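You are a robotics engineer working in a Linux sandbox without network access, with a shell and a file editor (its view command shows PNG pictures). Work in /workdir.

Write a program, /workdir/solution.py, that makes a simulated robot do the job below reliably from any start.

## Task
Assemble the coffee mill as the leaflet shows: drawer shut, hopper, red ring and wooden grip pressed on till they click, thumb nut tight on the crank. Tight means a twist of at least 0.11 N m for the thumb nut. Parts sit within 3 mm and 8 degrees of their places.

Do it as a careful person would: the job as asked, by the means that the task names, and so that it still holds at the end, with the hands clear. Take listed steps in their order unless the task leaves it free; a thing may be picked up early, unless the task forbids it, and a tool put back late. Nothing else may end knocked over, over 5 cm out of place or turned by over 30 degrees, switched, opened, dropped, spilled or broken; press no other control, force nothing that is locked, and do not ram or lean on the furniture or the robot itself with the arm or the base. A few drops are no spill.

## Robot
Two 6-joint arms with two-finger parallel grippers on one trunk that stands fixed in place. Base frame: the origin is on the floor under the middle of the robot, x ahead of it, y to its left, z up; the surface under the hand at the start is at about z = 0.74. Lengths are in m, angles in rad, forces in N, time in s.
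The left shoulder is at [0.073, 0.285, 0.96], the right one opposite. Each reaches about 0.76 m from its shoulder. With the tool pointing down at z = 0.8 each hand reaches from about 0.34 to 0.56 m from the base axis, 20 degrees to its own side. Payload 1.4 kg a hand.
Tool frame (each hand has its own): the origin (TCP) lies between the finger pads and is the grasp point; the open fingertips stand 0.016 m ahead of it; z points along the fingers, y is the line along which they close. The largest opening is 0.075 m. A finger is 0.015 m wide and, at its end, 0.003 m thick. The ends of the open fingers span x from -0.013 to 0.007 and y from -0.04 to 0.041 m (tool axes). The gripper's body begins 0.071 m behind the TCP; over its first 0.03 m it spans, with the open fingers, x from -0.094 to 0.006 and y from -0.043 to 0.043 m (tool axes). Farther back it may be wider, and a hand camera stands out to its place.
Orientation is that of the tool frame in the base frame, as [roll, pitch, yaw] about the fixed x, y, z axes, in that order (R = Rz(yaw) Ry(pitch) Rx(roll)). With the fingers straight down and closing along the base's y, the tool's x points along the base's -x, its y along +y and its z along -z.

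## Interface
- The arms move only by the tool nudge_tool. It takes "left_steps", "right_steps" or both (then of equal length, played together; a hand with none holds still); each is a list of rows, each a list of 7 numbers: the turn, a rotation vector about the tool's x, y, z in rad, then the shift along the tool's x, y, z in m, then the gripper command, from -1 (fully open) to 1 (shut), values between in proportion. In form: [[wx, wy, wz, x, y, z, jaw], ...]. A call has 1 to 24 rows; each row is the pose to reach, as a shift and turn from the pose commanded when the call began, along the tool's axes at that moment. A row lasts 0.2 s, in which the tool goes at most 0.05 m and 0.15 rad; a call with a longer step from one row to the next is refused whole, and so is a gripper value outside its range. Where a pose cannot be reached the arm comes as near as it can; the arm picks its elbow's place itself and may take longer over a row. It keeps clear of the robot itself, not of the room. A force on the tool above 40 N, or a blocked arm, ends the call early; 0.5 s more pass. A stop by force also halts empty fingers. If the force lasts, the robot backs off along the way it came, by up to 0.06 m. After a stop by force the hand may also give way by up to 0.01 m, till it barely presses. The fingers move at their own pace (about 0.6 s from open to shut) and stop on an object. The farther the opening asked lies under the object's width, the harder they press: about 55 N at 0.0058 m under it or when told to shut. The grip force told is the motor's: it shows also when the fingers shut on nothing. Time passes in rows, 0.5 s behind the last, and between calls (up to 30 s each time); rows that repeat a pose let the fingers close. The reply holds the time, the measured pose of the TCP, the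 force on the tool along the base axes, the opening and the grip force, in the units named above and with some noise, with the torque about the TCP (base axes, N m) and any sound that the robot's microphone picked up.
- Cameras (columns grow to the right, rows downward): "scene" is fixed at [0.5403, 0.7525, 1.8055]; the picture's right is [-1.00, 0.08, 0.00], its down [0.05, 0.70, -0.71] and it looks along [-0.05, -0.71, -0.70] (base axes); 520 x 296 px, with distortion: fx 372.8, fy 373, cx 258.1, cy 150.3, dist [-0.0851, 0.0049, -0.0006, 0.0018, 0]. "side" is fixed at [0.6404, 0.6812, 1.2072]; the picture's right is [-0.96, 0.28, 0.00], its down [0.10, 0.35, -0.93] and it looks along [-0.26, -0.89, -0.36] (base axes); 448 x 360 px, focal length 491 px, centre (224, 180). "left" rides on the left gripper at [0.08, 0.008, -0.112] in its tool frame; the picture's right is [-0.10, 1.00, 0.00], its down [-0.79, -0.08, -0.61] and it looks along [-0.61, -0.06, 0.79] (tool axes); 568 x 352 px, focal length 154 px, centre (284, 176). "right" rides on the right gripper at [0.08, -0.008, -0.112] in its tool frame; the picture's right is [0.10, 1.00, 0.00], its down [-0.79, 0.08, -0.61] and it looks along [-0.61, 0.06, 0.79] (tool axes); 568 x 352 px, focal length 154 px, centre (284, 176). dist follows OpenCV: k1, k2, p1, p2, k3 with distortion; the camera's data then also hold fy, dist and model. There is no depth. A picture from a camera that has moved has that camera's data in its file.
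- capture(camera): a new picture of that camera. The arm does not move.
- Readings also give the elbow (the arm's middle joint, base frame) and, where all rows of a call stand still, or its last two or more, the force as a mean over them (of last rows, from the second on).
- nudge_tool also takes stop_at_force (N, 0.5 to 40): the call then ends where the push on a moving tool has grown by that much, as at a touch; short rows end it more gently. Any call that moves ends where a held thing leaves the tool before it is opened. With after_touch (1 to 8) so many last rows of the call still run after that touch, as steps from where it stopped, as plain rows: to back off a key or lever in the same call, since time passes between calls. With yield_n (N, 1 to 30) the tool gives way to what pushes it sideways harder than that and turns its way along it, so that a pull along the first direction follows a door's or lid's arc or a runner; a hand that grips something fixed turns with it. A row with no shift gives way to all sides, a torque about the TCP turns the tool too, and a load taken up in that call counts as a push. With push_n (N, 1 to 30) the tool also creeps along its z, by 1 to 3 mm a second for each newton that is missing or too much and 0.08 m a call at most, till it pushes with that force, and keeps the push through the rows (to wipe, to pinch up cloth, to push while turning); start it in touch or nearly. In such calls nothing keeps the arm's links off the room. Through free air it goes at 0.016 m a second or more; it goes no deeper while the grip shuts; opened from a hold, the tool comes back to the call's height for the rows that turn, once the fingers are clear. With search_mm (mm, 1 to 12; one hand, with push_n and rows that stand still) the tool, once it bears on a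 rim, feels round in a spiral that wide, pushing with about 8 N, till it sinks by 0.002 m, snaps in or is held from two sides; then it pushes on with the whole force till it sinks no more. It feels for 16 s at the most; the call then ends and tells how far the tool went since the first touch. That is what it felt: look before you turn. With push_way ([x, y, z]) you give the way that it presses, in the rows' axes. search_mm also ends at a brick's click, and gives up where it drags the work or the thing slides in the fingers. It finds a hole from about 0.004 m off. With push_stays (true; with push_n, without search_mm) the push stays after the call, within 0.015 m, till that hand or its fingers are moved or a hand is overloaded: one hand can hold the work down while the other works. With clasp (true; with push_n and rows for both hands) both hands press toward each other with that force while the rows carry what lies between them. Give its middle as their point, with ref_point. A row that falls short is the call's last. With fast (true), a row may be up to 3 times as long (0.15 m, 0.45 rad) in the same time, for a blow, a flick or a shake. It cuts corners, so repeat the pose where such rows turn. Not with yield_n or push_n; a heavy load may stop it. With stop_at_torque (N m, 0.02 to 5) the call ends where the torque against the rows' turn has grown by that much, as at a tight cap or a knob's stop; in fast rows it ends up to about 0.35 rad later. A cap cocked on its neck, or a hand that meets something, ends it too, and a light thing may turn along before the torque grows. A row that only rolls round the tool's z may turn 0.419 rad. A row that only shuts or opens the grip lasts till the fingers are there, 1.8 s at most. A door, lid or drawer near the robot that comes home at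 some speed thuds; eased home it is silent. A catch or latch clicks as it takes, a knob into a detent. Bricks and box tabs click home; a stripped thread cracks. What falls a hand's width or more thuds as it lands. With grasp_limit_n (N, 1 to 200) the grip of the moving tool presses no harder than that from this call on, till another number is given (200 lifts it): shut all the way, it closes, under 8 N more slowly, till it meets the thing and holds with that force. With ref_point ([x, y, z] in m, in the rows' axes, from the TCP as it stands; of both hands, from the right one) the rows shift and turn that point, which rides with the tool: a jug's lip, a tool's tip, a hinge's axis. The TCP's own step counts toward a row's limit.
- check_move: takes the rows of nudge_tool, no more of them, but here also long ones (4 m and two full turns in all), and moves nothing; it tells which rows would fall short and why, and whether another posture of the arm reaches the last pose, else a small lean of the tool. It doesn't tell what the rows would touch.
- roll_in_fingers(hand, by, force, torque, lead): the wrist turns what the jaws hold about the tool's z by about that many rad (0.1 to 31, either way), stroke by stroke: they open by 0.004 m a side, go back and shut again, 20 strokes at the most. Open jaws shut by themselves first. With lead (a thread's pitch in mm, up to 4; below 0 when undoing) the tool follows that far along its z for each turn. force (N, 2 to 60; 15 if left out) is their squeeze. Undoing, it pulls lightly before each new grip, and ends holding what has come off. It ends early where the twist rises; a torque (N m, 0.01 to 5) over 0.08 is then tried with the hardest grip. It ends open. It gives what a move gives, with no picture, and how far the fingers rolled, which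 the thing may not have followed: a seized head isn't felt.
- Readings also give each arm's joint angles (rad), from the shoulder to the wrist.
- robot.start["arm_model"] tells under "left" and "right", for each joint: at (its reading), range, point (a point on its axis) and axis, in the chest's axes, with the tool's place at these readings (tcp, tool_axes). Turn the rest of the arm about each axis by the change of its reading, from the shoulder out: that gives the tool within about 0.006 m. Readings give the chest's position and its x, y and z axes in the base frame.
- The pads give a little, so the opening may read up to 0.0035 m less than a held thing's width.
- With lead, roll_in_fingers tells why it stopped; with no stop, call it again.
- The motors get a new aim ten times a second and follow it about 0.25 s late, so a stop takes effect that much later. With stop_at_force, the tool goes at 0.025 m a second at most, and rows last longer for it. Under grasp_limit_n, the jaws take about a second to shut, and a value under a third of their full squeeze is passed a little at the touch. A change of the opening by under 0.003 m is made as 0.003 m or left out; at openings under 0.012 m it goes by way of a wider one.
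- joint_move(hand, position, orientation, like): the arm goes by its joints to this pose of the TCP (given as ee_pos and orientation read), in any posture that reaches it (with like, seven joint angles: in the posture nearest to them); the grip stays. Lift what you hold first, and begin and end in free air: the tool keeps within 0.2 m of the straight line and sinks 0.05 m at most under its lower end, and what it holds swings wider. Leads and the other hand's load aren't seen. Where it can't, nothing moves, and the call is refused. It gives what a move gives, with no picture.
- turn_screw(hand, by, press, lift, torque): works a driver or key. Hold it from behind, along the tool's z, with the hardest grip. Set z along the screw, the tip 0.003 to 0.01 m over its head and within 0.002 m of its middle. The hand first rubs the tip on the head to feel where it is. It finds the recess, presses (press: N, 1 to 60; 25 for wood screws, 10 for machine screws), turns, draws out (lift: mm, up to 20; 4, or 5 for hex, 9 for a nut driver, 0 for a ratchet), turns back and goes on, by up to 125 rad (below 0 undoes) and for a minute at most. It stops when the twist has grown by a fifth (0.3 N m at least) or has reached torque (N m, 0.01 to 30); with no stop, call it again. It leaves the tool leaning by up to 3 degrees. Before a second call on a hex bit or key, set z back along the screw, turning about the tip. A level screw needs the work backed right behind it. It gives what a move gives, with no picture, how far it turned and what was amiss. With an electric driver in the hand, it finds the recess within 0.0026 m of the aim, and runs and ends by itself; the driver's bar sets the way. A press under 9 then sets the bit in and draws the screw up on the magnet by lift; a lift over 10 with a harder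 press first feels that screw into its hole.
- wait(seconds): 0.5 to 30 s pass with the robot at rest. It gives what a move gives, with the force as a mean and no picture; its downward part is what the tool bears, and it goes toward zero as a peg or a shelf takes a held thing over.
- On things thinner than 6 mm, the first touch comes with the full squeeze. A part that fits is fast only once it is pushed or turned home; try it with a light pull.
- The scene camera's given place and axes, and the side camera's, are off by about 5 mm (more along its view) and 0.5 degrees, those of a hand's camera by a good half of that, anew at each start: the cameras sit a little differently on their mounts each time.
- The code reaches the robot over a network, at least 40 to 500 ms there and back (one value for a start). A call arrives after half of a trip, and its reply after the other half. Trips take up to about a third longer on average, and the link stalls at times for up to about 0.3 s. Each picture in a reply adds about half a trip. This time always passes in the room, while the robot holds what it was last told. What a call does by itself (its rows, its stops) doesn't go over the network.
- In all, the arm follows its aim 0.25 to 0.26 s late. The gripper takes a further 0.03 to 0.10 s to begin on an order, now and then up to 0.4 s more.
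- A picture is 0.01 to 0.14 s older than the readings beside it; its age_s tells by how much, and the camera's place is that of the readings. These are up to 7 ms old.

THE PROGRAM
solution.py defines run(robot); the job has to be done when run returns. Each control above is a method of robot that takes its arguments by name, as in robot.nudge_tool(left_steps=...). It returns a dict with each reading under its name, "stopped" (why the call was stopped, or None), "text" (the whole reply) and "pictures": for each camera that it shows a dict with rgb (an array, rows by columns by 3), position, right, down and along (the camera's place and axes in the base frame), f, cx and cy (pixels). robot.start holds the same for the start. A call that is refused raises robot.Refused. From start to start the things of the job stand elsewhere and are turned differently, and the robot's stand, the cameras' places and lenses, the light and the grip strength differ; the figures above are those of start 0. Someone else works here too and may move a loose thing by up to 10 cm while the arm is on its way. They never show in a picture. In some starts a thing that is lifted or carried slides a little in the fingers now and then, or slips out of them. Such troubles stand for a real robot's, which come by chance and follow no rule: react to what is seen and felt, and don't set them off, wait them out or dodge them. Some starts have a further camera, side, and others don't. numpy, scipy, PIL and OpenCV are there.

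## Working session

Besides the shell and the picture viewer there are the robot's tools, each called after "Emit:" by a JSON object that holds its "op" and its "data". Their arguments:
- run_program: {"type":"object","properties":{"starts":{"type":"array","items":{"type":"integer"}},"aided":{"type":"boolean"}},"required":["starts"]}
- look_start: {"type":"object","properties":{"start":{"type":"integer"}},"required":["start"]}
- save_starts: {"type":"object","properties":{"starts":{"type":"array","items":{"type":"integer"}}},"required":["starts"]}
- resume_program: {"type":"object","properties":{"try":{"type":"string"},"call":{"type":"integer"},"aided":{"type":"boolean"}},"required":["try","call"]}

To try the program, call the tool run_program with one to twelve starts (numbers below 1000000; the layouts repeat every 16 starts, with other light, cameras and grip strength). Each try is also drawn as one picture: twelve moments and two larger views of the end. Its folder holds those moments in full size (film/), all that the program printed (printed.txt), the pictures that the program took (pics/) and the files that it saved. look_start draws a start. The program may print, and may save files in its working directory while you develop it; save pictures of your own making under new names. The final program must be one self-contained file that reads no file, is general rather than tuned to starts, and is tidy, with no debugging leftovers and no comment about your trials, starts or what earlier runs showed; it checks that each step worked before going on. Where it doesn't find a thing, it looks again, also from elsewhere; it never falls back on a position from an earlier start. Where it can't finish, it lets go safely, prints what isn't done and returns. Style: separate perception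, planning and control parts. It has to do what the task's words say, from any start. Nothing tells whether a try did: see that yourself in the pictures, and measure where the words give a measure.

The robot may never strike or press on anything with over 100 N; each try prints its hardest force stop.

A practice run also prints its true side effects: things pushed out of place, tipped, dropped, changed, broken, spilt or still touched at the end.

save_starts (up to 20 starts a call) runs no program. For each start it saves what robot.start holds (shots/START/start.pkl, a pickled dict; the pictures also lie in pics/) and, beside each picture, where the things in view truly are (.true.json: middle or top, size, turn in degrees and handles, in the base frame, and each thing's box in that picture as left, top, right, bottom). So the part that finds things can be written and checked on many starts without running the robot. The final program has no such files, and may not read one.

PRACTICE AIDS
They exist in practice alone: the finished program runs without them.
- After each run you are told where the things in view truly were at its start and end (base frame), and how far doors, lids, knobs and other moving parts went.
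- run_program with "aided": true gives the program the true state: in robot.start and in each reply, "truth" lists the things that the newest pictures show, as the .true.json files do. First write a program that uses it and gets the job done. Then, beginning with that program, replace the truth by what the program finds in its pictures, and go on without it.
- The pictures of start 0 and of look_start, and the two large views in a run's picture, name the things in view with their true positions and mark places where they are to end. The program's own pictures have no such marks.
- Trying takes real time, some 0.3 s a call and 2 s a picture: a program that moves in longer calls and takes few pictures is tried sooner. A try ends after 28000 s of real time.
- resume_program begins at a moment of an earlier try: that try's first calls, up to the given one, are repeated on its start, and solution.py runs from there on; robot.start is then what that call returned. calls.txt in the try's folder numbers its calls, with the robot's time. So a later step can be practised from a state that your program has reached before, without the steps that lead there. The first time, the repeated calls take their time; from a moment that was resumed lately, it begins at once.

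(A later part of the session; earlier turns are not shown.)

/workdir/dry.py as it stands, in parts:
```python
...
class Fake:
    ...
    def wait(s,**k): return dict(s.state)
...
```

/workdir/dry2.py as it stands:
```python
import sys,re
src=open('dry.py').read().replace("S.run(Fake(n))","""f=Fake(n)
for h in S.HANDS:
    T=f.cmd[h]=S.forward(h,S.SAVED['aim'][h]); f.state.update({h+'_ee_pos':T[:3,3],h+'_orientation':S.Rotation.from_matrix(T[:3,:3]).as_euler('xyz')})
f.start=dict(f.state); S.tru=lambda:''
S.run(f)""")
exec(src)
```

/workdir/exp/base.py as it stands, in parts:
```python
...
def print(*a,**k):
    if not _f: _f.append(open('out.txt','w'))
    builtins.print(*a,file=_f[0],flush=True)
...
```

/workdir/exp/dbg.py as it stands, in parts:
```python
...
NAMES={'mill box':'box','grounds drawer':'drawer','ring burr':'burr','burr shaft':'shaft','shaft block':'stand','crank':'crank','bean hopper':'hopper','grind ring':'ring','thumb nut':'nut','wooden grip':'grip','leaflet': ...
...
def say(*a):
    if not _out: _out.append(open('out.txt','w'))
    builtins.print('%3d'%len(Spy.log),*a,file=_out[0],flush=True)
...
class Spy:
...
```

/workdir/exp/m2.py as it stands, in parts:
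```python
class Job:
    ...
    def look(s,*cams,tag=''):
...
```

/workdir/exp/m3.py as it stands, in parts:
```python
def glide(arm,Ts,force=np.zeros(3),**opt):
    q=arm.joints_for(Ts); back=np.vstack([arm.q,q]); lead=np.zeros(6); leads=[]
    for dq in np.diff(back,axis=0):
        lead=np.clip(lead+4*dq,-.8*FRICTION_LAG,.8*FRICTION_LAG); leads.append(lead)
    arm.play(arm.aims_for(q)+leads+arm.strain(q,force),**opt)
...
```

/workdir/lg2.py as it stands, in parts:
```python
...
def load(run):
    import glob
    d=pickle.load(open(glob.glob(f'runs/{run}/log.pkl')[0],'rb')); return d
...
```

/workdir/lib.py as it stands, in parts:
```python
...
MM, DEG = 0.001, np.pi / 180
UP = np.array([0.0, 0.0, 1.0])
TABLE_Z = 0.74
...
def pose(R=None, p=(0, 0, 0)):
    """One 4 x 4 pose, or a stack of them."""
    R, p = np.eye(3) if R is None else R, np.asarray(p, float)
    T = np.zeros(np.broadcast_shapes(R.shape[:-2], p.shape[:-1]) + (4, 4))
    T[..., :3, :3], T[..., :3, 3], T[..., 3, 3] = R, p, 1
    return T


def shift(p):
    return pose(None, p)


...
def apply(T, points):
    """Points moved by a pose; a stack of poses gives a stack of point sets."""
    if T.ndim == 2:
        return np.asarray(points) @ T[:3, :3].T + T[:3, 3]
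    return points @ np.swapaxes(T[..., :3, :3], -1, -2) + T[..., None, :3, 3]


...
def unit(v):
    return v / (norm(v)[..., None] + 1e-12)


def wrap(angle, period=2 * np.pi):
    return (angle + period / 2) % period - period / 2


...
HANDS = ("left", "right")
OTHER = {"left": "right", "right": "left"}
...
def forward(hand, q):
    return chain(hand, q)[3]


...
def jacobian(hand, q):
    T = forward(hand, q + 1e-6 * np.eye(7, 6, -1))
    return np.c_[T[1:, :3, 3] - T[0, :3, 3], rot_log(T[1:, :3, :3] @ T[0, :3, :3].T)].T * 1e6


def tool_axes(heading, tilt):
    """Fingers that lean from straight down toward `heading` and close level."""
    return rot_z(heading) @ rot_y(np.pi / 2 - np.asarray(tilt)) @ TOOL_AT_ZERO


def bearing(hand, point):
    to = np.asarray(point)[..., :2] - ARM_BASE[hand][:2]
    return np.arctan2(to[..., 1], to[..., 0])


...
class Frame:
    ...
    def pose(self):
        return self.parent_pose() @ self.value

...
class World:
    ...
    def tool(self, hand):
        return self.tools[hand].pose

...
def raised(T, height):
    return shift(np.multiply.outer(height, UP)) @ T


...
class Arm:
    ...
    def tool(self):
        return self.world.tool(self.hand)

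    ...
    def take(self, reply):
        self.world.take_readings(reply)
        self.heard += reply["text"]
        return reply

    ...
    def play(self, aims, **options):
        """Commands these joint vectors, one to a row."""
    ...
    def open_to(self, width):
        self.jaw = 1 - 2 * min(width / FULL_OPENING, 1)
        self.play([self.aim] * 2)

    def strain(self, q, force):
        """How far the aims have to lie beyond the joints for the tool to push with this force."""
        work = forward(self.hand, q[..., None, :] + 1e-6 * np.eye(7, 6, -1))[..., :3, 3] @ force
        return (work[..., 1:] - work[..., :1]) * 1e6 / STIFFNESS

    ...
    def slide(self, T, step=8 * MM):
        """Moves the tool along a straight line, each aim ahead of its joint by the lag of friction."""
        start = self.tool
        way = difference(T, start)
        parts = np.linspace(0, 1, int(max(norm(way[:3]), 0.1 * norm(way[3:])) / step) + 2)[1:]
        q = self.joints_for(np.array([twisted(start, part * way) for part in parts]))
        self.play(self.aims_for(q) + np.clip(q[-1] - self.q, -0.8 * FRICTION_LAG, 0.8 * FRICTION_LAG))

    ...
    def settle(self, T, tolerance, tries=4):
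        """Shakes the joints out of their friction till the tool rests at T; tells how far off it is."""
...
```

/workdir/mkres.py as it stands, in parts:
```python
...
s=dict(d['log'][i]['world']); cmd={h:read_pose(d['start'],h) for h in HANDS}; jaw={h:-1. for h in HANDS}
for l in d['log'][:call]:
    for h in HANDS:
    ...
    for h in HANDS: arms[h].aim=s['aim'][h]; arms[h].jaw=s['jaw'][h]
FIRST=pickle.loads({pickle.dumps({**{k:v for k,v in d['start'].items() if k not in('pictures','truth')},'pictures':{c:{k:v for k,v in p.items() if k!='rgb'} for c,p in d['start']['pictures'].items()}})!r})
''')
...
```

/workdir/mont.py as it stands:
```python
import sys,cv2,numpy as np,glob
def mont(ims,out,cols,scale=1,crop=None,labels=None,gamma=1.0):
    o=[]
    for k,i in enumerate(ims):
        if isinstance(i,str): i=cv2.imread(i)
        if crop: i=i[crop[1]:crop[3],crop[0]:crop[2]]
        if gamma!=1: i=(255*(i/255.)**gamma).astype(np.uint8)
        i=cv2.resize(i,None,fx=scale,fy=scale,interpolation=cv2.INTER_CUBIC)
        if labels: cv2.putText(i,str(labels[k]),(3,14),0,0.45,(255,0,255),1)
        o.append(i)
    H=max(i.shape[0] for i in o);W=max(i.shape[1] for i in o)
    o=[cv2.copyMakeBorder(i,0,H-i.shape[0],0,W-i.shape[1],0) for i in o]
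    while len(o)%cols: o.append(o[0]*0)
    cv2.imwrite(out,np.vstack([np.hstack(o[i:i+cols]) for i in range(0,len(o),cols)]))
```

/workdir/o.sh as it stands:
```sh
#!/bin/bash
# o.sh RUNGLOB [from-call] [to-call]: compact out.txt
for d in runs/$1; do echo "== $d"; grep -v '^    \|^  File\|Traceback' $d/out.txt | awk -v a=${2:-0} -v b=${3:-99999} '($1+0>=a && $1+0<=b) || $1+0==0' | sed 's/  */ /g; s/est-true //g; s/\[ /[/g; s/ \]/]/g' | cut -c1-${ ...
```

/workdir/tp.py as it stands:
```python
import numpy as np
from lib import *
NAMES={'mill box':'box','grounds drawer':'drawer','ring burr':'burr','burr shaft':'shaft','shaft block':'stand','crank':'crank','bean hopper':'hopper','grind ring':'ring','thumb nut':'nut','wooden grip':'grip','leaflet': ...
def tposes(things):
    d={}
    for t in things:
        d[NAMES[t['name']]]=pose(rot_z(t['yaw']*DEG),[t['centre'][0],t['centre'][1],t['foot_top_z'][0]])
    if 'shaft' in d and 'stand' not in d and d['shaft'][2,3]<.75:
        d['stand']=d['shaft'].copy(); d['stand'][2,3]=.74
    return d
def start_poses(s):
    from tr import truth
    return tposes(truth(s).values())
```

```bash
cd /workdir; W=200 ./o.sh '017*' 33 | grep -v '^ \[' | sed 's/ box \[0.299, 0.004\] 165.0//' | grep -v ' err \| look ' | head -90
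```

```text
== runs/017_start10
 0 PICK nut right cost 0.5 tilt 0 width 23 goal [298.6 3.1 915.] yaw -105
 37 aligned 2 [0.7 0. -0.2 -3.3 -2.8 3.9] nut [-1.7 -0.7 1.3] yaw 0 tilt 0/1 foot 184
 38 lower [0.4 -0.2 175.4] F [-0.4 0.1 2.8] Mz -0.01 nut z 175/184/194 yaw -68.0 tilt 1 crank yaw 73.0 tilt 9 foot 148
 39 turn 0 t 812 Mz 0.04 j6 0.113 [-2.4 -2.2 -3.9] blk 0.0 N -0.2 w 21.8 nut z 174/184/193 yaw 82.0 tilt 0 crank yaw 57.0 tilt 9 foot 149
 40 back [-0.9 1.4 0.9 7. -1.7 -5.6] blk 0.1
 41 turn 1 t 819 Mz 0.04 j6 0.130 [-2.4 -1.2 -0.5] blk 0.1 N -1.3 w 22.4 nut z 174/183/193 yaw -126.0 tilt 0 crank yaw 57.0 tilt 9 foot 149
 42 back [-0.3 1.2 1.3 6.5 -2.3 -3.5] blk 0.1
 43 turn 2 t 826 Mz 0.02 j6 0.141 [-2.7 -3.5 -1.3] blk 0.2 N -0.3 w 22.1 nut z 173/183/192 yaw 27.0 tilt 0 crank yaw 57.0 tilt 9 foot 149
 44 back [-0.3 1.3 0.6 5.2 -0.8 -5.5] blk 0.2
 45 turn 3 t 834 Mz 0.03 j6 0.047 [-2.7 -3.2 -0.7] blk 0.2 N 0.6 w 22.1 nut z 173/182/192 yaw 179.0 tilt 0 crank yaw 57.0 tilt 9 foot 149
 46 back [-0.7 1.3 1.6 5.4 -3.2 -7.4] blk 0.1
 48 nut at [0.2 -0.2 175.7]
 49 turn 4 t 842 Mz 0.04 j6 0.046 [-0.5 -0.5 0.4] blk 0.3 N -0.4 w 22.4 nut z 172/182/192 yaw -29.0 tilt 0 crank yaw 57.0 tilt 9 foot 149
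 50 back [0.5 1.1 1.4 7. -1.3 -8.5] blk 0.3
 51 turn 5 t 850 Mz 0.03 j6 0.094 [-1.5 -2.5 -0.6] blk 0.4 N -1.1 w 22.1 nut z 172/182/191 yaw 123.0 tilt 0 crank yaw 57.0 tilt 8 foot 149
 52 back [-0.3 0.2 1.1 5.1 -0.2 -3.4] blk 0.3
 53 turn 6 t 857 Mz 0.04 j6 0.071 [-2.1 -3.4 -0.6] blk 0.4 N -0.4 w 22.4 nut z 171/181/191 yaw -86.0 tilt 0 crank yaw 57.0 tilt 6 foot 152
 54 back [-0.6 0.2 1.5 7.1 -3.7 -7.5] blk 0.4
 55 turn 7 t 864 Mz 0.06 j6 0.058 [-2.1 -1.9 -3.2] blk 0.4 N -0.3 w 22.4 nut z 171/181/190 yaw 66.0 tilt 0 crank yaw 57.0 tilt 5 foot 154
 56 back [-1.2 0.5 0.9 3.3 0.4 -3.3] blk 0.4
 58 nut at [0.2 -0.1 173.9]
 59 turn 8 t 873 Mz 0.05 j6 0.086 [-1.8 -1.8 -0.1] blk 0.5 N -0.8 w 22.1 nut z 171/180/190 yaw -143.0 tilt 0 crank yaw 57.0 tilt 3 foot 156
 60 back [-0.2 -0.1 0.7 7.8 0.7 -9.8] blk 0.4
 61 turn 9 t 880 Mz 0.09 j6 0.104 [-2.8 -3.1 -1.2] blk 0.4 N -0.4 w 22.4 nut z 170/180/189 yaw 8.0 tilt 0 crank yaw 57.0 tilt 1 foot 159
 62 back [-0.9 0.3 0.8 8.7 -1.8 -5.8] blk 0.4
 63 turn 10 t 888 Mz 0.10 j6 0.198 [-0.8 -0. -0.4] blk 1.1 N -0.9 w 22.4 nut z 170/179/189 yaw -129.0 tilt 0 crank yaw 56.0 tilt 0 foot 160
 64 back [-0.6 0.4 1.1 7.8 -3.6 -5.7] blk 1.0
 65 turn 11 t 895 Mz 0.07 j6 0.129 [-3.4 -2.5 0.1] blk 1.9 N -0.2 w 22.4 nut z 170/179/189 yaw -132.0 tilt 0 crank yaw 55.0 tilt 0 foot 160
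 66 back [-0.7 0.1 0.5 0.2 1. -6.2] blk 1.9
 68 nut at [0.2 0.1 171.6]
 69 turn 12 t 903 Mz 0.10 j6 0.167 [-0.3 0.8 0.7] blk 2.6 N -0.6 w 22.4 nut z 170/179/189 yaw -137.0 tilt 0 crank yaw 55.0 tilt 0 foot 160
 70 back [-0.6 0.6 0.8 6.1 -2.5 -4.7] blk 2.5
 72 nut at [0.3 0.2 170.7]
 74 tight 1 Mz 0.12 j6 0.101 [1.6 2.2 -0.6] blk 3.1 N -0.7 w 21.8 nut z 170/179/189 yaw -138.0 tilt 0 crank yaw 54.0 tilt 0 foot 160
 75 tight 2 Mz 0.11 j6 0.163 [1.6 1.4 -0.] blk 3.2 N -0.6 w 21.8 nut z 170/179/189 yaw -139.0 tilt 0 crank yaw 54.0 tilt 0 foot 160
 76 tight 3 Mz 0.08 j6 0.224 [1.3 1.6 -0.2] blk 3.3 N -1.1 w 21.8 nut z 170/179/189 yaw -141.0 tilt 0 crank yaw 54.0 tilt 0 foot 160
 77 tight 4 Mz 0.12 j6 0.207 [0.6 2.1 0.3] blk 3.3 N -1.6 w 21.8 nut z 170/179/189 yaw -143.0 tilt 0 crank yaw 54.0 tilt 0 foot 160
 78 tight 5 Mz 0.14 j6 0.215 [1.8 0.8 -0.5] blk 3.5 N -1.1 w 21.8 nut z 170/179/189 yaw -145.0 tilt 0 crank yaw 54.0 tilt 0 foot 160
 79 tight 6 Mz 0.19 j6 0.183 [2.4 3.9 0.1] blk 3.5 N -1.5 w 21.8 nut z 170/179/189 yaw -147.0 tilt 0 crank yaw 54.0 tilt 0 foot 160
 80 tight 7 Mz 0.12 j6 0.174 [1.5 3.3 -0.7] blk 3.7 N -2.0 w 21.8 nut z 170/179/189 yaw -149.0 tilt 0 crank yaw 54.0 tilt 0 foot 160
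 81 tight 8 Mz 0.13 j6 0.243 [0.9 1.8 0.4] blk 3.7 N -0.4 w 21.8 nut z 170/179/189 yaw -151.0 tilt 0 crank yaw 54.0 tilt 0 foot 160
 82 tight 9 Mz 0.14 j6 0.279 [1.1 1. 0.2] blk 3.6 N -0.4 w 21.8 nut z 170/179/189 yaw -152.0 tilt 0 crank yaw 54.0 tilt 0 foot 160
 83 tight 10 Mz 0.18 j6 0.206 [-0.9 -0.8 -0.2] blk 3.9 N -1.7 w 21.8 nut z 170/179/189 yaw -155.0 tilt 0 crank yaw 53.0 tilt 0 foot 160
 84 tight 11 Mz 0.16 j6 0.211 [1.8 1.8 -0.9] blk 4.0 N -0.9 w 21.8 nut z 170/179/189 yaw -157.0 tilt 0 crank yaw 53.0 tilt 0 foot 160
 85 tight 12 Mz 0.15 j6 0.226 [1. 2.3 -0.] blk 3.9 N -0.7 w 21.8 nut z 170/179/189 yaw -159.0 tilt 0 crank yaw 53.0 tilt 0 foot 160
 86 tight 13 Mz 0.19 j6 0.254 [1.1 1.8 -0.5] blk 4.0 N -2.2 w 21.8 nut z 170/179/189 yaw -160.0 tilt 0 crank yaw 53.0 tilt 0 foot 160
 87 tight 14 Mz 0.16 j6 0.246 [0.9 1.4 0.2] blk 3.9 N -1.5 w 21.8 nut z 170/179/189 yaw -162.0 tilt 1 crank yaw 53.0 tilt 1 foot 160
 88 tight 15 Mz 0.21 j6 0.264 [-0.5 2.1 0.3] blk 4.3 N -1.8 w 21.8 nut z 170/179/189 yaw -164.0 tilt 0 crank yaw 53.0 tilt 0 foot 160
 89 tight 16 Mz 0.17 j6 0.266 [1.2 2.2 -0.8] blk 4.7 N -1.0 w 21.8 nut z 170/179/189 yaw -166.0 tilt 0 crank yaw 53.0 tilt 0 foot 160
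 90 tight 17 Mz 0.15 j6 0.301 [1.2 2.8 0.1] blk 4.7 N -1.3 w 21.8 nut z 170/179/189 yaw -168.0 tilt 0 crank yaw 53.0 tilt 0 foot 160
 91 tight 18 Mz 0.16 j6 0.242 [0.7 2. 0.3] blk 4.7 N -1.1 w 21.8 nut z 170/179/189 yaw -170.0 tilt 0 crank yaw 53.0 tilt 0 foot 160
 92 tight 19 Mz 0.17 j6 0.228 [0.3 1.7 -0.6] blk 4.7 N -0.9 w 21.8 nut z 170/179/189 yaw -173.0 tilt 0 crank yaw 53.0 tilt 0 foot 160
 93 tight 20 Mz 0.17 j6 0.255 [2.2 1.8 -0.6] blk 4.7 N -1.1 w 21.8 nut z 170/179/189 yaw -174.0 tilt 0 crank yaw 53.0 tilt 0 foot 160
 94 tight 21 Mz 0.15 j6 0.229 [1.3 1.4 -1.] blk 4.7 N -1.2 w 21.8 nut z 170/179/189 yaw -177.0 tilt 0 crank yaw 53.0 tilt 0 foot 160
 95 tight 22 Mz 0.14 j6 0.228 [1. 2.9 0.3] blk 4.7 N -2.0 w 21.8 nut z 170/179/189 yaw -179.0 tilt 0 crank yaw 53.0 tilt 0 foot 160
 96 tight 23 Mz 0.17 j6 0.206 [1.7 1.3 0.4] blk 4.8 N -0.7 w 21.8 nut z 170/179/189 yaw 179.0 tilt 0 crank yaw 53.0 tilt 0 foot 160
 97 tight 24 Mz 0.12 j6 0.181 [2.5 1.7 -0.2] blk 4.8 N -1.8 w 21.8 nut z 170/179/189 yaw 177.0 tilt 0 crank yaw 53.0 tilt 0 foot 160
 98 tight 25 Mz 0.14 j6 0.223 [1.2 2. 0.1] blk 4.7 N -1.5 w 21.8 nut z 170/179/189 yaw 176.0 tilt 0 crank yaw 53.0 tilt 0 foot 160
 99 tight 26 Mz 0.16 j6 0.240 [2.9 2.7 0.1] blk 4.8 N -1.6 w 21.8 nut z 170/179/189 yaw 174.0 tilt 0 crank yaw 53.0 tilt 0 foot 160
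100 tight 27 Mz 0.12 j6 0.222 [1.5 2.5 -0.3] blk 4.8 N -1.0 w 21.8 nut z 170/179/189 yaw 171.0 tilt 0 crank yaw 53.0 tilt 0 foot 159
101 tight 28 Mz 0.13 j6 0.228 [1.4 1.3 0.3] blk 4.8 N -1.5 w 21.8 nut z 170/179/189 yaw 170.0 tilt 0 crank yaw 53.0 tilt 0 foot 160
102 tight 29 Mz 0.15 j6 0.277 [2.1 2.4 -0.1] blk 4.9 N -1.3 w 21.8 nut z 170/179/189 yaw 168.0 tilt 0 crank yaw 53.0 tilt 0 foot 160
103 tight 30 Mz 0.17 j6 0.224 [1.6 3.2 -0.] blk 4.9 N -1.8 w 21.8 nut z 170/179/189 yaw 166.0 tilt 0 crank yaw 53.0 tilt 0 foot 160
104 tight 31 Mz 0.18 j6 0.227 [-0.7 0.3 1.] blk 5.0 N -0.7 w 21.8 nut z 170/179/189 yaw 164.0 tilt 0 crank yaw 52.0 tilt 0 foot 160
105 tight 32 Mz 0.19 j6 0.253 [2.5 0.8 -0.1] blk 4.9 N -1.5 w 21.8 nut z 170/179/189 yaw 162.0 tilt 0 crank yaw 52.0 tilt 0 foot 159
106 tight 33 Mz 0.15 j6 0.251 [1.5 2.2 -0.2] blk 4.9 N -1.1 w 21.8 nut z 170/179/189 yaw 160.0 tilt 0 crank yaw 52.0 tilt 0 foot 160
107 tight 34 Mz 0.16 j6 0.210 [-0.5 -0.5 -0.6] blk 4.9 N -2.4 w 21.8 nut z 170/179/189 yaw 158.0 tilt 0 crank yaw 52.0 tilt 0 foot 160
108 tight 35 Mz 0.17 j6 0.266 [1. -0.6 -1.6] blk 4.9 N -2.3 w 21.8 nut z 170/179/189 yaw 156.0 tilt 0 crank yaw 52.0 tilt 0 foot 160
109 tight 36 Mz 0.14 j6 0.212 [1.3 2.8 0.5] blk 4.9 N -1.3 w 21.8 nut z 170/179/189 yaw 154.0 tilt 0 crank yaw 52.0 tilt 0 foot 160
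110 tight 37 Mz 0.15 j6 0.196 [1. 3. -0.] blk 5.0 N -1.7 w 21.8 nut z 170/179/189 yaw 152.0 tilt 0 crank yaw 52.0 tilt 0 foot 159
111 tight 38 Mz 0.17 j6 0.199 [2.3 3. -0.4] blk 5.0 N -2.2 w 21.8 nut z 170/179/189 yaw 150.0 tilt 0 crank yaw 52.0 tilt 0 foot 159
112 tight 39 Mz 0.25 j6 0.252 [0.8 1.6 0.1] blk 5.0 N -2.0 w 21.8 nut z 170/179/189 yaw 148.0 tilt 0 crank yaw 52.0 tilt 0 foot 160
115 ease 1 Mz 0.02 j6 -0.042 [-0.5 -0.3 -0.2] blk 5.3 N -1.5 w 21.8 nut z 170/179/189 yaw 149.0 tilt 0 crank yaw 53.0 tilt 0 foot 160
116 ease 2 Mz -0.03 j6 -0.051 [-2.4 -3.4 -3.4] blk 4.1 N -0.9 w 21.8 nut z 170/179/189 yaw 150.0 tilt 0 crank yaw 55.0 tilt 0 foot 160
117 open Mz -0.01 j6 -0.024 [-0.9 -0.3 -0.6] blk 3.9 N -0.2 w 39.9 nut z 170/179/189 yaw 150.0 tilt 0 crank yaw 55.0 tilt 0 foot 160
121 end [0.2 0.3 170.2] nut z 170/179/189 yaw 151.0 tilt 0 crank yaw 56.0 tilt 0 foot 160
123 crank [-0.5 0.2 -0.2] yaw -1 tilt 1/0 foot 160
123 PICK grip right cost 0.1 tilt 18 width 30 goal [338.7 61.6 910.8] yaw 100
136 width 28.7 grip [-0.1 -1.1 -0.8] yaw 0 tilt 0/0 foot 1
140 grip [0.7 -1.6 0.1] yaw 0 tilt 1/2 foot 39 droop [0.8 2.5 -10. 1.4 1.4 0.2] in hand [-1.7 -0.6 -0.3 15.4 2.2 -6.8]
143 watch dist 0.27 slope 18 angle 81
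159 aligned 3 [-0.2 -0.2 0.4 -8.5 -4. 1.5] grip [-0.3 -0.7 0.4] yaw -2 tilt 0/2 foot 189
160 work 0 left 7.6 [0.3 -0.3 0. 4. 2.1 0.8] grip [0.2 -1.3 0.6] yaw -2 tilt 0/1 foot 178
161 work 0 left 0.1 [0.8 -0.1 0. -3.2 -1.7 2.6] grip [-0.2 -0.9 0.1] yaw -1 tilt 0/1 foot 170
162 work 0 left -0.8 [0.5 -0.6 -0. -5.9 -4. 1.7] grip [0.3 -1.1 -0.8] yaw -2 tilt 0/1 foot 170
163 work 1 left -0.2 [0.5 0.7 -0. -1. 1.6 3.4] grip [-0.9 -0.2 -0.2] yaw -1 tilt 0/1 foot 171
164 work 2 left 0.0 [-0.6 -0.3 0. -2. 3.7 -8.2] grip [-0.7 -0.1 0.] yaw -1 tilt 0/1 foot 171
165 work 3 left -0.1 [-1.6 -1.4 -0. -5. 4.7 -9.] grip [-0.5 -0.9 -0.1] yaw -1 tilt 0/2 foot 170
166 press 4 [1.2 -1.2 -0.8 -5.5 -5.3 -2.2] grip [-0. -0.7 -0.8] yaw -2 tilt 0/2 foot 170 [-0.9, 0.1, 3.7]
```

```bash
cd /workdir && W=200 ./o.sh '017*' 166 | grep -v '^ \[' | tail -14; cat > t5.py <<'E'
from lg2 import *
d=load('017*')
o=[]
for i,l in enumerate(d['log']):
    t={NAMES[x['name']]:x for x in l['reply'].get('truth') or []}
    if i>=37 and l['call']!='capture' and 'crank' in t and 'nut' in t and 'shaft' in t and (i<125 and (i%2==0) or i>170): o.append('%d: n %.0f c %.0f s %.0f r %.0f | s-c %.0f n-s %.0f'%(i+1,t['nut']['yaw'],t['crank']['yaw'],t['shaft']['yaw'],t.get('ring',{'yaw':0})['yaw'],wrap(t['shaft']['yaw']-t['crank']['yaw'],90),wrap(t['nut']['yaw']-t['shaft']['yaw'],360)))
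for a in range(0,len(o),2): print('     '.join(o[a:a+2]))
E
python3 t5.py; cat runs/017*/printed.txt | head
```

```text
== runs/017_start10
 0 PICK nut right cost 0.5 tilt 0 width 23 goal [298.6 3.1 915.] yaw -105
166 press 4 [1.2 -1.2 -0.8 -5.5 -5.3 -2.2] grip [-0. -0.7 -0.8] yaw -2 tilt 0/2 foot 170 [-0.9, 0.1, 3.7]
167 press 8 [1. -1.3 -1.7 -7. -5.4 -2.5] grip [-0.2 -0.8 -0.7] yaw -2 tilt 0/2 foot 170 [2.4, 2.5, 9.3]
168 press 12 [0.8 -1.8 -2.8 -11.4 -4.2 -1.1] grip [-0.4 -1.3 -1.8] yaw -2 tilt 0/2 foot 170 [1.5, 0.9, 10.2]
169 >> heard: snap
169 press 16 [-0.2 -2.3 -4.9 -15.1 -3.8 -0.6] grip [-1.4 -1.6 -2.9] yaw -2 tilt 1/2 foot 169 [-0.8, 0.9, 12.5]
176 grip [-1. -0.1 -0.6] yaw -2 tilt 1/1 foot 169
177 SEATED grip [-25. -65.8 169.4] {'name': 'wooden grip', 'centre': [0.341, 0.061, 0.928], 'size': [0.03, 0.03, 0.036], 'yaw': 102.0, 'tilt': 1, 'foot_top_z': [0.909, 0.946]}
177 nut z 170/179/189 yaw 150.0 tilt 1 crank yaw 54.0 tilt 1 foot 159 box [0.299, 0.004] 165.0
179 wall 520 cpu 11
39: n 82 c 57 s -125 r -53 | s-c -2 n-s -153     41: n -126 c 57 s -125 r -53 | s-c -2 n-s -1
43: n 27 c 57 s -125 r -53 | s-c -2 n-s 152     45: n 179 c 57 s -125 r -53 | s-c -2 n-s -56
49: n -29 c 57 s -125 r -53 | s-c -2 n-s 96     51: n 123 c 57 s -125 r -53 | s-c -2 n-s -112
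53: n -86 c 57 s -127 r -55 | s-c -4 n-s 41     55: n 66 c 57 s -129 r -57 | s-c -6 n-s -165
59: n -143 c 57 s -132 r -60 | s-c -9 n-s -11     61: n 8 c 57 s -135 r -63 | s-c -12 n-s 143
63: n -129 c 56 s -137 r -65 | s-c -13 n-s 8     65: n -132 c 55 s -138 r -66 | s-c -13 n-s 6
69: n -137 c 55 s -138 r -66 | s-c -13 n-s 1     73: n -136 c 56 s -138 r -66 | s-c -14 n-s 2
75: n -139 c 54 s -139 r -67 | s-c -13 n-s 0     77: n -143 c 54 s -139 r -67 | s-c -13 n-s -4
79: n -147 c 54 s -139 r -67 | s-c -13 n-s -8     81: n -151 c 54 s -139 r -67 | s-c -13 n-s -12
83: n -155 c 53 s -140 r -68 | s-c -13 n-s -15     85: n -159 c 53 s -140 r -68 | s-c -13 n-s -19
87: n -162 c 53 s -140 r -68 | s-c -13 n-s -22     89: n -166 c 53 s -141 r -69 | s-c -14 n-s -25
91: n -170 c 53 s -141 r -69 | s-c -14 n-s -29     93: n -174 c 53 s -141 r -69 | s-c -14 n-s -33
95: n -179 c 53 s -141 r -69 | s-c -14 n-s -38     97: n 177 c 53 s -141 r -69 | s-c -14 n-s -42
99: n 174 c 53 s -141 r -69 | s-c -14 n-s -45     101: n 170 c 53 s -141 r -69 | s-c -14 n-s -49
103: n 166 c 53 s -141 r -69 | s-c -14 n-s -53     105: n 162 c 52 s -141 r -69 | s-c -13 n-s -57
107: n 158 c 52 s -141 r -69 | s-c -13 n-s -61     109: n 154 c 52 s -141 r -69 | s-c -13 n-s -65
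111: n 150 c 52 s -142 r -70 | s-c -14 n-s -68     115: n 149 c 53 s -141 r -69 | s-c -14 n-s -70
117: n 150 c 55 s -139 r -67 | s-c -14 n-s -71     119: n 151 c 56 s -138 r -66 | s-c -14 n-s -71
125: n 151 c 56 s -138 r -66 | s-c -14 n-s -71     173: n 150 c 54 s -140 r -68 | s-c -14 n-s -70
174: n 150 c 54 s -140 r -68 | s-c -14 n-s -70     175: n 150 c 54 s -140 r -68 | s-c -14 n-s -70
178: n 150 c 54 s -140 r -68 | s-c -14 n-s -70     179: n 150 c 54 s -140 r -68 | s-c -14 n-s -70
```

```bash
cd /workdir
sed -n '415,419p' runs/017*/calls.txt; cp exp/res.py exp/res14.py
python3 - <<'E'
s=open('mkres.py').read()
s=s.replace("for l in d['log'][:call]:","if len(sys.argv)>3:\n    g={'pickle':pickle}; exec(open(sys.argv[3]).read(),g); cmd={h:forward(h,g['SAVED']['aim'][h]) for h in HANDS}\nfor l in d['log'][:call]:",1)
s=s.replace("for c,p in d['start']['pictures'].items()","for c,p in d['start']['pictures'].items()")
open('mkres.py','w').write(s)
E
python3 mkres.py '017*' 72 exp/res14.py
cat > exp/m4.py <<'E'

def tru():
    t=Spy.truth; b=t['box']
    return 'c %.0f s-c %.0f n-s %.0f r-s %.0f tilt %s box %s %s %s'%(t['crank']['yaw'],wrap(t['shaft']['yaw']-t['crank']['yaw'],90),wrap(t['nut']['yaw']-t['shaft']['yaw'],360),wrap(t['ring']['yaw']-t['shaft']['yaw'],360),t['crank']['tilt'],b['centre'][:2],b['yaw'],b['tilt'])
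def screw(s):
    w=s.world; name='nut'; h='right'; o=OTHER[h]; arm=s.arms[h]; other=s.arms[o]
    axis=apply(w.pose('shaft'),[0,0,.12])[:2]
    ring=lambda z,hs: pose(tool_axes(hs,0*hs),[*axis,TABLE_Z+(z+19)*MM])
    h0=bearing(h,axis)+100*DEG
    tangent=np.cross(unit(np.r_[other.tool[:2,3]-axis,0]),UP); B=shift(-.0025*tangent)@other.tool
    give=lambda:(other.tool[:3,3]-B[:3,3])@tangent*1e3
    say('mm/N',tangent@(jacobian(o,other.q)@other.strain(other.q,tangent))[:3]*1e3)
    def report(tag):
        rs=[Spy.log[-1]['reply']]+[arm.take(s.robot.wait(seconds=.5)) for _ in range(2)]
        mz=[r[h+'_wrist_torque'][2] for r in rs]; f=-np.mean([r[o+'_wrist_force'] for r in rs],0)@tangent
        say(tag,'Mz',mz,'blk %.1f N %.1f'%(give(),f),tru()); return np.mean(mz),f
    def turn(z,a,b): glide(arm,ring(z,np.linspace(a,b,int(abs(b-a)/.1)+2)[1:]))
    def regrip(z,a,b):
        arm.open_to(.04); turn(z,a,b); arm.settle(ring(z,b),1.2*MM,3); arm.open_to(0)
    arm.jaw=1; arm.play([arm.aim]*2,grasp_limit_n=200); a=h0
    for k in range(10):
        turn(170,a,a-20*DEG); a-=20*DEG
        if report('tight %d'%k)[1]>2.7: break
    turn(170,a,a+6*DEG); a+=6*DEG; report('ease')
    other.slide(raised(B,.045)); regrip(170,a,h0-80*DEG); a=h0-80*DEG
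    turn(170,a,a-60*DEG); a-=60*DEG; other.slide(B); other.settle(B,1*MM,3); report('behind')
    for k in range(8):
        turn(170,a,a+5*DEG); a+=5*DEG; report('undo %d'%k)
    arm.open_to(.045); arm.settle(ring(170,a),1.5*MM,2); arm.slide(ring(148,a)); arm.settle(ring(148,a),1*MM,3); s.look(h,o); arm.open_to(0); say('ring width',arm.opening)
    for k in range(5):
        turn(148,a,a+5*DEG); a+=5*DEG
        if report('ring %d'%k)[1]<-4: break
    arm.open_to(.045); arm.slide(ring(170,a)); other.slide(raised(B,.045)); regrip(170,a,h0-70*DEG); a=h0-70*DEG; turn(170,a,h0); a=h0
    other.slide(B); other.settle(B,1*MM,3)
    for n in range(3):
        for k in range(6):
            turn(170,a,a-33*DEG); a-=33*DEG
            if report('more %d'%k)[1]>5 or 'crack' in arm.heard: return
        regrip(170,a,h0); a=h0
E
./build.sh exp/dbg.py exp/m2.py exp/res.py exp/m3.py exp/m4.py; timeout 200 python3 dry2.py 10; head -2 out.txt; tail -3 out.txt | cut -c1-150
```

```text
415 906.8 s nudge_tool
416 906.9 s capture
417 907.1 s capture
418 908.7 s nudge_tool
419 909.7 s nudge_tool
snapshot 71 {'left': array([-2.19,  0.85,  1.  ,  3.33, 14.13, -2.11]), 'right': array([ 0.1 ,  0.6 ,  2.82, 10.97, -4.58, 11.2 ])}
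  0 mm/N 0.0002473054200838274
  4 tight 0 Mz [0.0, 0.0, 0.0] blk 2.5 N 0.0 
151 more 4 Mz [0.0, 0.0, 0.0] blk -0.0 N 0.0 
154 more 5 Mz [0.0, 0.0, 0.0] blk -0.0 N 0.0 
158 wall 0 cpu 1
```

Emit:
{"op": "resume_program", "data": {"try": "017_start10", "call": 417, "aided": true}}

```text
start 10: the program ran to its end; ended at 1103 s after 139 calls; force stops 0; side effects: mill nut is still touched; picture: runs/018_start10/film.png
truly, at the start (base frame, m): mill box middle [0.56, -0.125, 0.788], turned -154.0 degrees; grounds drawer middle [0.548, 0.047, 0.762], turned -102.0 degrees; ring burr middle [0.454, 0.274, 0.75], turned 26.0 degrees; burr shaft middle [0.571, 0.18, 0.807], turned -56.0 degrees; crank middle [0.321, -0.292, 0.752], turned -64.0 degrees; bean hopper middle [0.367, -0.149, 0.77], turned -149.0 degrees; grind ring middle [0.427, -0.292, 0.747], turned -83.0 degrees; thumb nut middle [0.493, -0.253, 0.749], turned 135.0 degrees; wooden grip middle [0.598, -0.326, 0.758], turned 41.0 degrees; shaft block middle [0.571, 0.18, 0.751], turned -56.0 degrees
truly, at the end (base frame, m): mill box middle [0.293, -0.001, 0.788], turned 163.0 degrees; grounds drawer middle [0.299, 0.019, 0.772], turned 163.0 degrees; burr shaft middle [0.294, 0.0, 0.86], turned 154.0 degrees; crank middle [0.314, 0.027, 0.912], turned 52.0 degrees; bean hopper middle [0.293, -0.001, 0.855], turned 174.0 degrees; grind ring middle [0.294, 0.0, 0.893], turned -132.0 degrees; thumb nut middle [0.293, 0.0, 0.919], turned -69.0 degrees; wooden grip middle [0.598, -0.326, 0.758], turned 41.0 degrees; shaft block middle [0.568, 0.18, 0.751], turned -56.0 degrees
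```

```bash
cd /workdir; W=200 ./o.sh '018*' | sed 's/ box \[0.299, 0.004\] 165.0 0//' | grep -v ' look ' | head -70
```

```text
== runs/018_start10
 0 mm/N 2.4341469516625662
 4 tight 0 Mz [0.17, 0.12, 0.14] blk 3.4 N -1.4 c 54 s-c -13 n-s -21 r-s 72 tilt 0
 7 tight 1 Mz [0.18, 0.18, 0.17] blk 4.0 N -1.6 c 53 s-c -13 n-s -40 r-s 72 tilt 1
 10 tight 2 Mz [0.14, 0.15, 0.15] blk 5.0 N -1.0 c 53 s-c -14 n-s -59 r-s 72 tilt 1
 13 tight 3 Mz [0.21, 0.16, 0.16] blk 5.3 N -1.8 c 52 s-c -13 n-s -78 r-s 72 tilt 0
 16 tight 4 Mz [0.26, 0.19, 0.2] blk 5.5 N -1.8 c 52 s-c -13 n-s -98 r-s 72 tilt 0
 19 tight 5 Mz [0.12, 0.11, 0.17] blk 5.6 N -1.2 c 52 s-c -14 n-s -117 r-s 72 tilt 0
 22 tight 6 Mz [0.18, 0.17, 0.09] blk 5.5 N -1.2 c 52 s-c -14 n-s -137 r-s 72 tilt 0
 25 tight 7 Mz [0.17, 0.16, 0.13] blk 5.5 N -1.7 c 52 s-c -14 n-s -157 r-s 72 tilt 1
 28 tight 8 Mz [0.21, 0.15, 0.14] blk 5.5 N -1.6 c 52 s-c -15 n-s -176 r-s 72 tilt 1
 31 tight 9 Mz [0.21, 0.16, 0.17] blk 5.7 N -1.4 c 52 s-c -15 n-s 164 r-s 72 tilt 1
 34 ease Mz [-0.02, -0.02, 0.0] blk 3.4 N -0.3 c 56 s-c -15 n-s 164 r-s 72 tilt 0
 42 behind Mz [0.03, 0.02, 0.0] blk 0.1 N 0.2 c -3 s-c -15 n-s 164 r-s 72 tilt 0
 45 undo 0 Mz [-0.02, -0.04, -0.02] blk 0.0 N -0.1 c 1 s-c -15 n-s 164 r-s 72 tilt 1
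 48 undo 1 Mz [0.01, -0.05, -0.01] blk -0.1 N 0.1 c 6 s-c -15 n-s 164 r-s 72 tilt 1
 51 undo 2 Mz [-0.04, -0.04, -0.06] blk -0.1 N 0.2 c 11 s-c -15 n-s 164 r-s 72 tilt 0
 54 undo 3 Mz [-0.05, -0.06, -0.04] blk -0.4 N 0.1 c 16 s-c -15 n-s 164 r-s 72 tilt 0
 57 undo 4 Mz [-0.01, -0.06, -0.04] blk -0.5 N 0.1 c 21 s-c -15 n-s 164 r-s 72 tilt 1
 60 undo 5 Mz [-0.13, -0.12, -0.08] blk -1.0 N 1.3 c 24 s-c -14 n-s 165 r-s 72 tilt 1
 63 undo 6 Mz [-0.13, -0.11, -0.07] blk -0.8 N 0.9 c 24 s-c -13 n-s 168 r-s 72 tilt 1
 66 undo 7 Mz [-0.19, -0.15, -0.12] blk -0.9 N 1.4 c 24 s-c -13 n-s 173 r-s 72 tilt 1
 73 ring width 0.0284
 76 ring 0 Mz [-0.39, -0.33, -0.32] blk -5.2 N 4.0 c 29 s-c -15 n-s 175 r-s 73 tilt 1 box [0.299, 0.003] 165.0 0
 79 ring 1 Mz [-0.53, -0.48, -0.55] blk -8.7 N 4.8 c 32 s-c -14 n-s 174 r-s 72 tilt 1 box [0.299, 0.003] 165.0 0
 82 ring 2 Mz [-0.69, -0.69, -0.66] blk -12.5 N 6.4 c 36 s-c -15 n-s 175 r-s 73 tilt 1 box [0.299, 0.003] 165.0 0
 85 ring 3 Mz [-0.89, -0.82, -0.8] blk -17.2 N 9.1 c 40 s-c -14 n-s 174 r-s 73 tilt 1 box [0.299, 0.003] 165.0 0
 88 ring 4 Mz [-0.95, -0.95, -0.91] blk -21.4 N 10.9 c 43 s-c -14 n-s 175 r-s 74 tilt 1 box [0.299, 0.001] 167.0 0
103 more 0 Mz [0.01, 0.05, 0.05] blk -0.4 N -0.5 c 70 s-c -16 n-s 177 r-s 74 tilt 0 box [0.298, 0.001] 167.0 0
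106 more 1 Mz [0.18, 0.14, 0.16] blk 2.4 N -2.1 c 55 s-c -15 n-s 159 r-s 74 tilt 1 box [0.298, 0.001] 167.0 0
109 more 2 Mz [0.26, 0.25, 0.2] blk 6.2 N -2.8 c 52 s-c -16 n-s 137 r-s 73 tilt 1 box [0.298, 0.001] 167.0 0
112 more 3 Mz [0.45, 0.34, 0.24] blk 8.5 N -3.6 c 50 s-c -21 n-s 138 r-s 74 tilt 1 box [0.298, 0.001] 167.0 0
115 more 4 Mz [0.28, 0.3, 0.28] blk 9.7 N -3.0 c 49 s-c -25 n-s 138 r-s 74 tilt 1 box [0.298, 0.001] 166.0 0
118 more 5 Mz [0.45, 0.39, 0.37] blk 10.2 N -4.1 c 47 s-c -31 n-s 138 r-s 74 tilt 1 box [0.297, 0.001] 165.0 0
126 more 0 Mz [0.33, 0.3, 0.29] blk 9.6 N -3.4 c 47 s-c -38 n-s 137 r-s 73 tilt 2 box [0.294, 0.0] 163.0 1
129 more 1 Mz [0.42, 0.26, 0.29] blk 9.6 N -3.7 c 47 s-c -43 n-s 138 r-s 74 tilt 1 box [0.294, 0.0] 163.0 0
132 more 2 Mz [0.16, 0.14, 0.14] blk 7.3 N -2.2 c 49 s-c 34 n-s 140 r-s 74 tilt 1 box [0.294, 0.0] 163.0 0
135 more 3 Mz [0.24, 0.18, 0.15] blk 7.3 N -2.2 c 48 s-c 19 n-s 139 r-s 74 tilt 1 box [0.294, 0.0] 163.0 0
138 more 4 Mz [0.3, 0.18, 0.19] blk 7.6 N -2.3 c 48 s-c 12 n-s 138 r-s 74 tilt 1 box [0.293, -0.001] 163.0 0
139 >> stopped in row 3 (right hand): the held thing left the tool; the commanded pose is now the measured one
<run_path>.Setback: the right arm stopped: stopped in row 3 (right hand): the held thing left the tool; the commanded pose is now the measured one

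139 wall 457 cpu 3
```

```bash
cd /workdir
cat > t5.py <<'E'
from lg2 import *
for run,a in (('014*',150),('017*',0),('018*',0)):
    d=load(run); last=None; print(run)
    for i,l in enumerate(d['log']):
        t={NAMES[x['name']]:x for x in l['reply'].get('truth') or []}
        if i>=a and all(n in t for n in ('shaft','ring')) and t['ring']['centre'][2]>.88 and t['ring']['centre'][2]<.9:
            z=lambda n:'%s %.0f/%.0f/%.0f'%(n,t[n]['foot_top_z'][0]*1e3-740,t[n]['centre'][2]*1e3-740,t[n]['foot_top_z'][1]*1e3-740) if n in t else ''
            s=' '.join(z(n) for n in (('shaft','hopper','ring') if run!='018*' else ('shaft','ring','crank','nut')))
            if s!=last: print('  ',i+1,s,'snap'*('snap' in l['reply']['text']))
            last=s
print({n:x['size'] for n,x in t.items()})
E
python3 t5.py | head -70
```

```text
014*
   268 shaft 58/120/181 hopper 84/115/145 ring 142/149/156 
   289 shaft 58/120/182 hopper 84/115/145 ring 147/154/161 
   290 shaft 58/120/182 hopper 84/115/145 ring 146/154/161 
   291 shaft 58/120/182 hopper 84/115/145 ring 147/154/161 
   297 shaft 58/120/182 hopper 84/115/145 ring 146/153/160 
   305 shaft 58/120/181 hopper 84/115/145 ring 146/153/159 
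   333 shaft 58/120/182 hopper 84/115/145 ring 146/153/159 
   342 shaft 58/120/182 hopper 84/115/145 ring 146/153/160 
   376 shaft 58/120/182 hopper 84/115/145 ring 146/153/159 
   384 shaft 58/120/182 hopper 84/115/145 ring 146/153/160 
   385 shaft 58/120/182 hopper 84/115/145 ring 146/153/159 
017*
   1 shaft 58/120/182 hopper 84/115/145 ring 146/153/160 
   39 shaft 58/120/182 hopper 84/115/145 ring 146/153/159 
   64 shaft 58/120/182 hopper 84/115/145 ring 146/153/160 
   65 shaft 58/120/182 hopper 84/115/145 ring 146/153/159 
   66 shaft 58/120/182 hopper 84/115/145 ring 146/153/160 
   69 shaft 58/120/182 hopper 84/115/145 ring 146/153/159 
   87 shaft 58/120/182 hopper 84/115/145 ring 146/153/160 
   88 shaft 58/120/182 hopper 84/115/145 ring 146/153/159 
   115 shaft 58/120/182 hopper 84/115/145 ring 146/153/160 
   116 shaft 58/120/182 hopper 84/115/145 ring 146/153/159 
   161 shaft 58/120/182 hopper 84/115/145 ring 146/153/160 
018*
   1 shaft 58/120/182 ring 146/153/159 crank 160/172/184 nut 170/179/189 
   2 shaft 58/120/182 ring 146/153/159 crank 159/172/184 nut 170/179/189 
   5 shaft 58/120/182 ring 146/153/160 crank 160/172/184 nut 170/179/189 
   8 shaft 58/120/182 ring 146/153/159 crank 159/172/184 nut 170/179/189 
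   17 shaft 58/120/182 ring 146/153/159 crank 160/172/184 nut 170/179/189 
   23 shaft 58/120/182 ring 146/153/160 crank 159/172/184 nut 169/179/189 
   24 shaft 58/120/182 ring 146/153/160 crank 160/172/184 nut 169/179/189 
   26 shaft 58/120/182 ring 146/153/160 crank 159/172/184 nut 169/179/189 
   32 shaft 58/120/182 ring 146/153/159 crank 159/172/184 nut 170/179/189 
   36 shaft 58/120/182 ring 146/153/159 crank 159/171/184 nut 170/179/189 
   38 shaft 58/120/182 ring 146/153/160 crank 159/171/184 nut 170/179/189 
   39 shaft 58/120/182 ring 146/153/159 crank 160/172/184 nut 170/179/189 
   43 shaft 58/120/182 ring 146/153/160 crank 159/171/184 nut 170/179/189 
   49 shaft 58/120/182 ring 146/153/159 crank 159/172/184 nut 170/179/189 
   51 shaft 58/120/182 ring 146/153/159 crank 159/171/184 nut 170/179/189 
   52 shaft 58/120/182 ring 146/153/159 crank 159/172/184 nut 170/179/189 
   55 shaft 58/120/182 ring 146/153/160 crank 159/171/184 nut 170/179/189 
   58 shaft 58/120/182 ring 146/153/160 crank 159/171/184 nut 169/179/189 
   60 shaft 58/120/182 ring 146/153/159 crank 159/171/184 nut 169/179/189 
   68 shaft 58/120/182 ring 146/153/159 crank 159/172/184 nut 170/179/189 
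   73 shaft 58/120/182 ring 146/153/160 crank 159/171/184 nut 169/179/189 
   80 shaft 58/120/182 ring 146/153/160 crank 159/171/184 nut 170/179/189 
   81 shaft 58/120/182 ring 146/153/160 crank 159/171/184 nut 169/179/189 
   83 shaft 58/120/182 ring 146/153/160 crank 159/171/184 nut 170/179/189 
   86 shaft 58/120/182 ring 146/153/160 crank 159/172/184 nut 170/180/189 
   87 shaft 58/120/182 ring 146/153/160 crank 159/172/184 nut 170/179/189 
   89 shaft 58/120/182 ring 146/153/159 crank 159/171/184 nut 169/179/189 
   90 shaft 58/120/182 ring 146/153/159 crank 160/172/184 nut 170/179/189 
   94 shaft 58/120/182 ring 146/153/160 crank 159/171/184 nut 170/179/189 
   98 shaft 58/120/182 ring 146/153/160 crank 159/172/184 nut 170/179/189 
   100 shaft 58/120/182 ring 146/153/159 crank 159/172/184 nut 170/179/189 
   104 shaft 58/120/182 ring 146/153/160 crank 159/171/184 nut 169/179/189 
   116 shaft 59/121/183 ring 146/153/161 crank 160/172/184 nut 170/180/190 
   117 shaft 58/120/182 ring 146/153/160 crank 159/172/184 nut 170/180/189 
   118 shaft 58/120/182 ring 146/153/160 crank 159/172/184 nut 170/179/189 
   119 shaft 58/120/182 ring 146/153/159 crank 160/172/184 nut 170/179/189 
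   123 shaft 58/120/182 ring 146/153/160 crank 159/172/184 nut 170/179/189 
   124 shaft 59/121/183 ring 146/153/161 crank 158/172/185 nut 170/180/190 
   125 shaft 58/121/183 ring 146/153/161 crank 158/171/185 nut 170/180/190 
   126 shaft 58/121/183 ring 146/153/160 crank 158/171/185 nut 170/180/190 
   127 shaft 58/120/182 ring 146/153/160 crank 159/171/184 nut 170/179/189 
   133 shaft 58/120/182 ring 146/153/160 crank 159/171/184 nut 169/179/189 
   139 shaft 58/120/182 ring 146/153/159 crank 160/172/184 nut 170/179/189 
{'box': [0.128, 0.128, 0.096], 'drawer': [0.078, 0.121, 0.045], 'burr': [0.052, 0.037, 0.02], 'shaft': [0.025, 0.025, 0.124], 'crank': [0.088, 0.019, 0.024], 'hopper': [0.09, 0.089, 0.061], 'ring': [0.028, 0.028, 0.014], 'nut': [0.023, 0.023, 0.019], 'grip': [0.03, 0.03, 0.036], 'stand': [0.056, 0.056, 0.023]}
```

```bash
cd /workdir && python3 - <<'E'
import cv2,numpy as np,glob
ims=[cv2.imread(glob.glob(f'shots/{s}/pics/*scene.png')[0]) for s in range(12)]
print([i.shape for i in ims][:3])
ims=[cv2.resize(i,(520,296)) for i in ims]
cv2.imwrite('v/a.png',np.vstack([np.hstack(ims[k:k+3]) for k in range(0,12,3)]))
E
```

```text
[(296, 520, 3), (296, 520, 3), (296, 520, 3)]
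```

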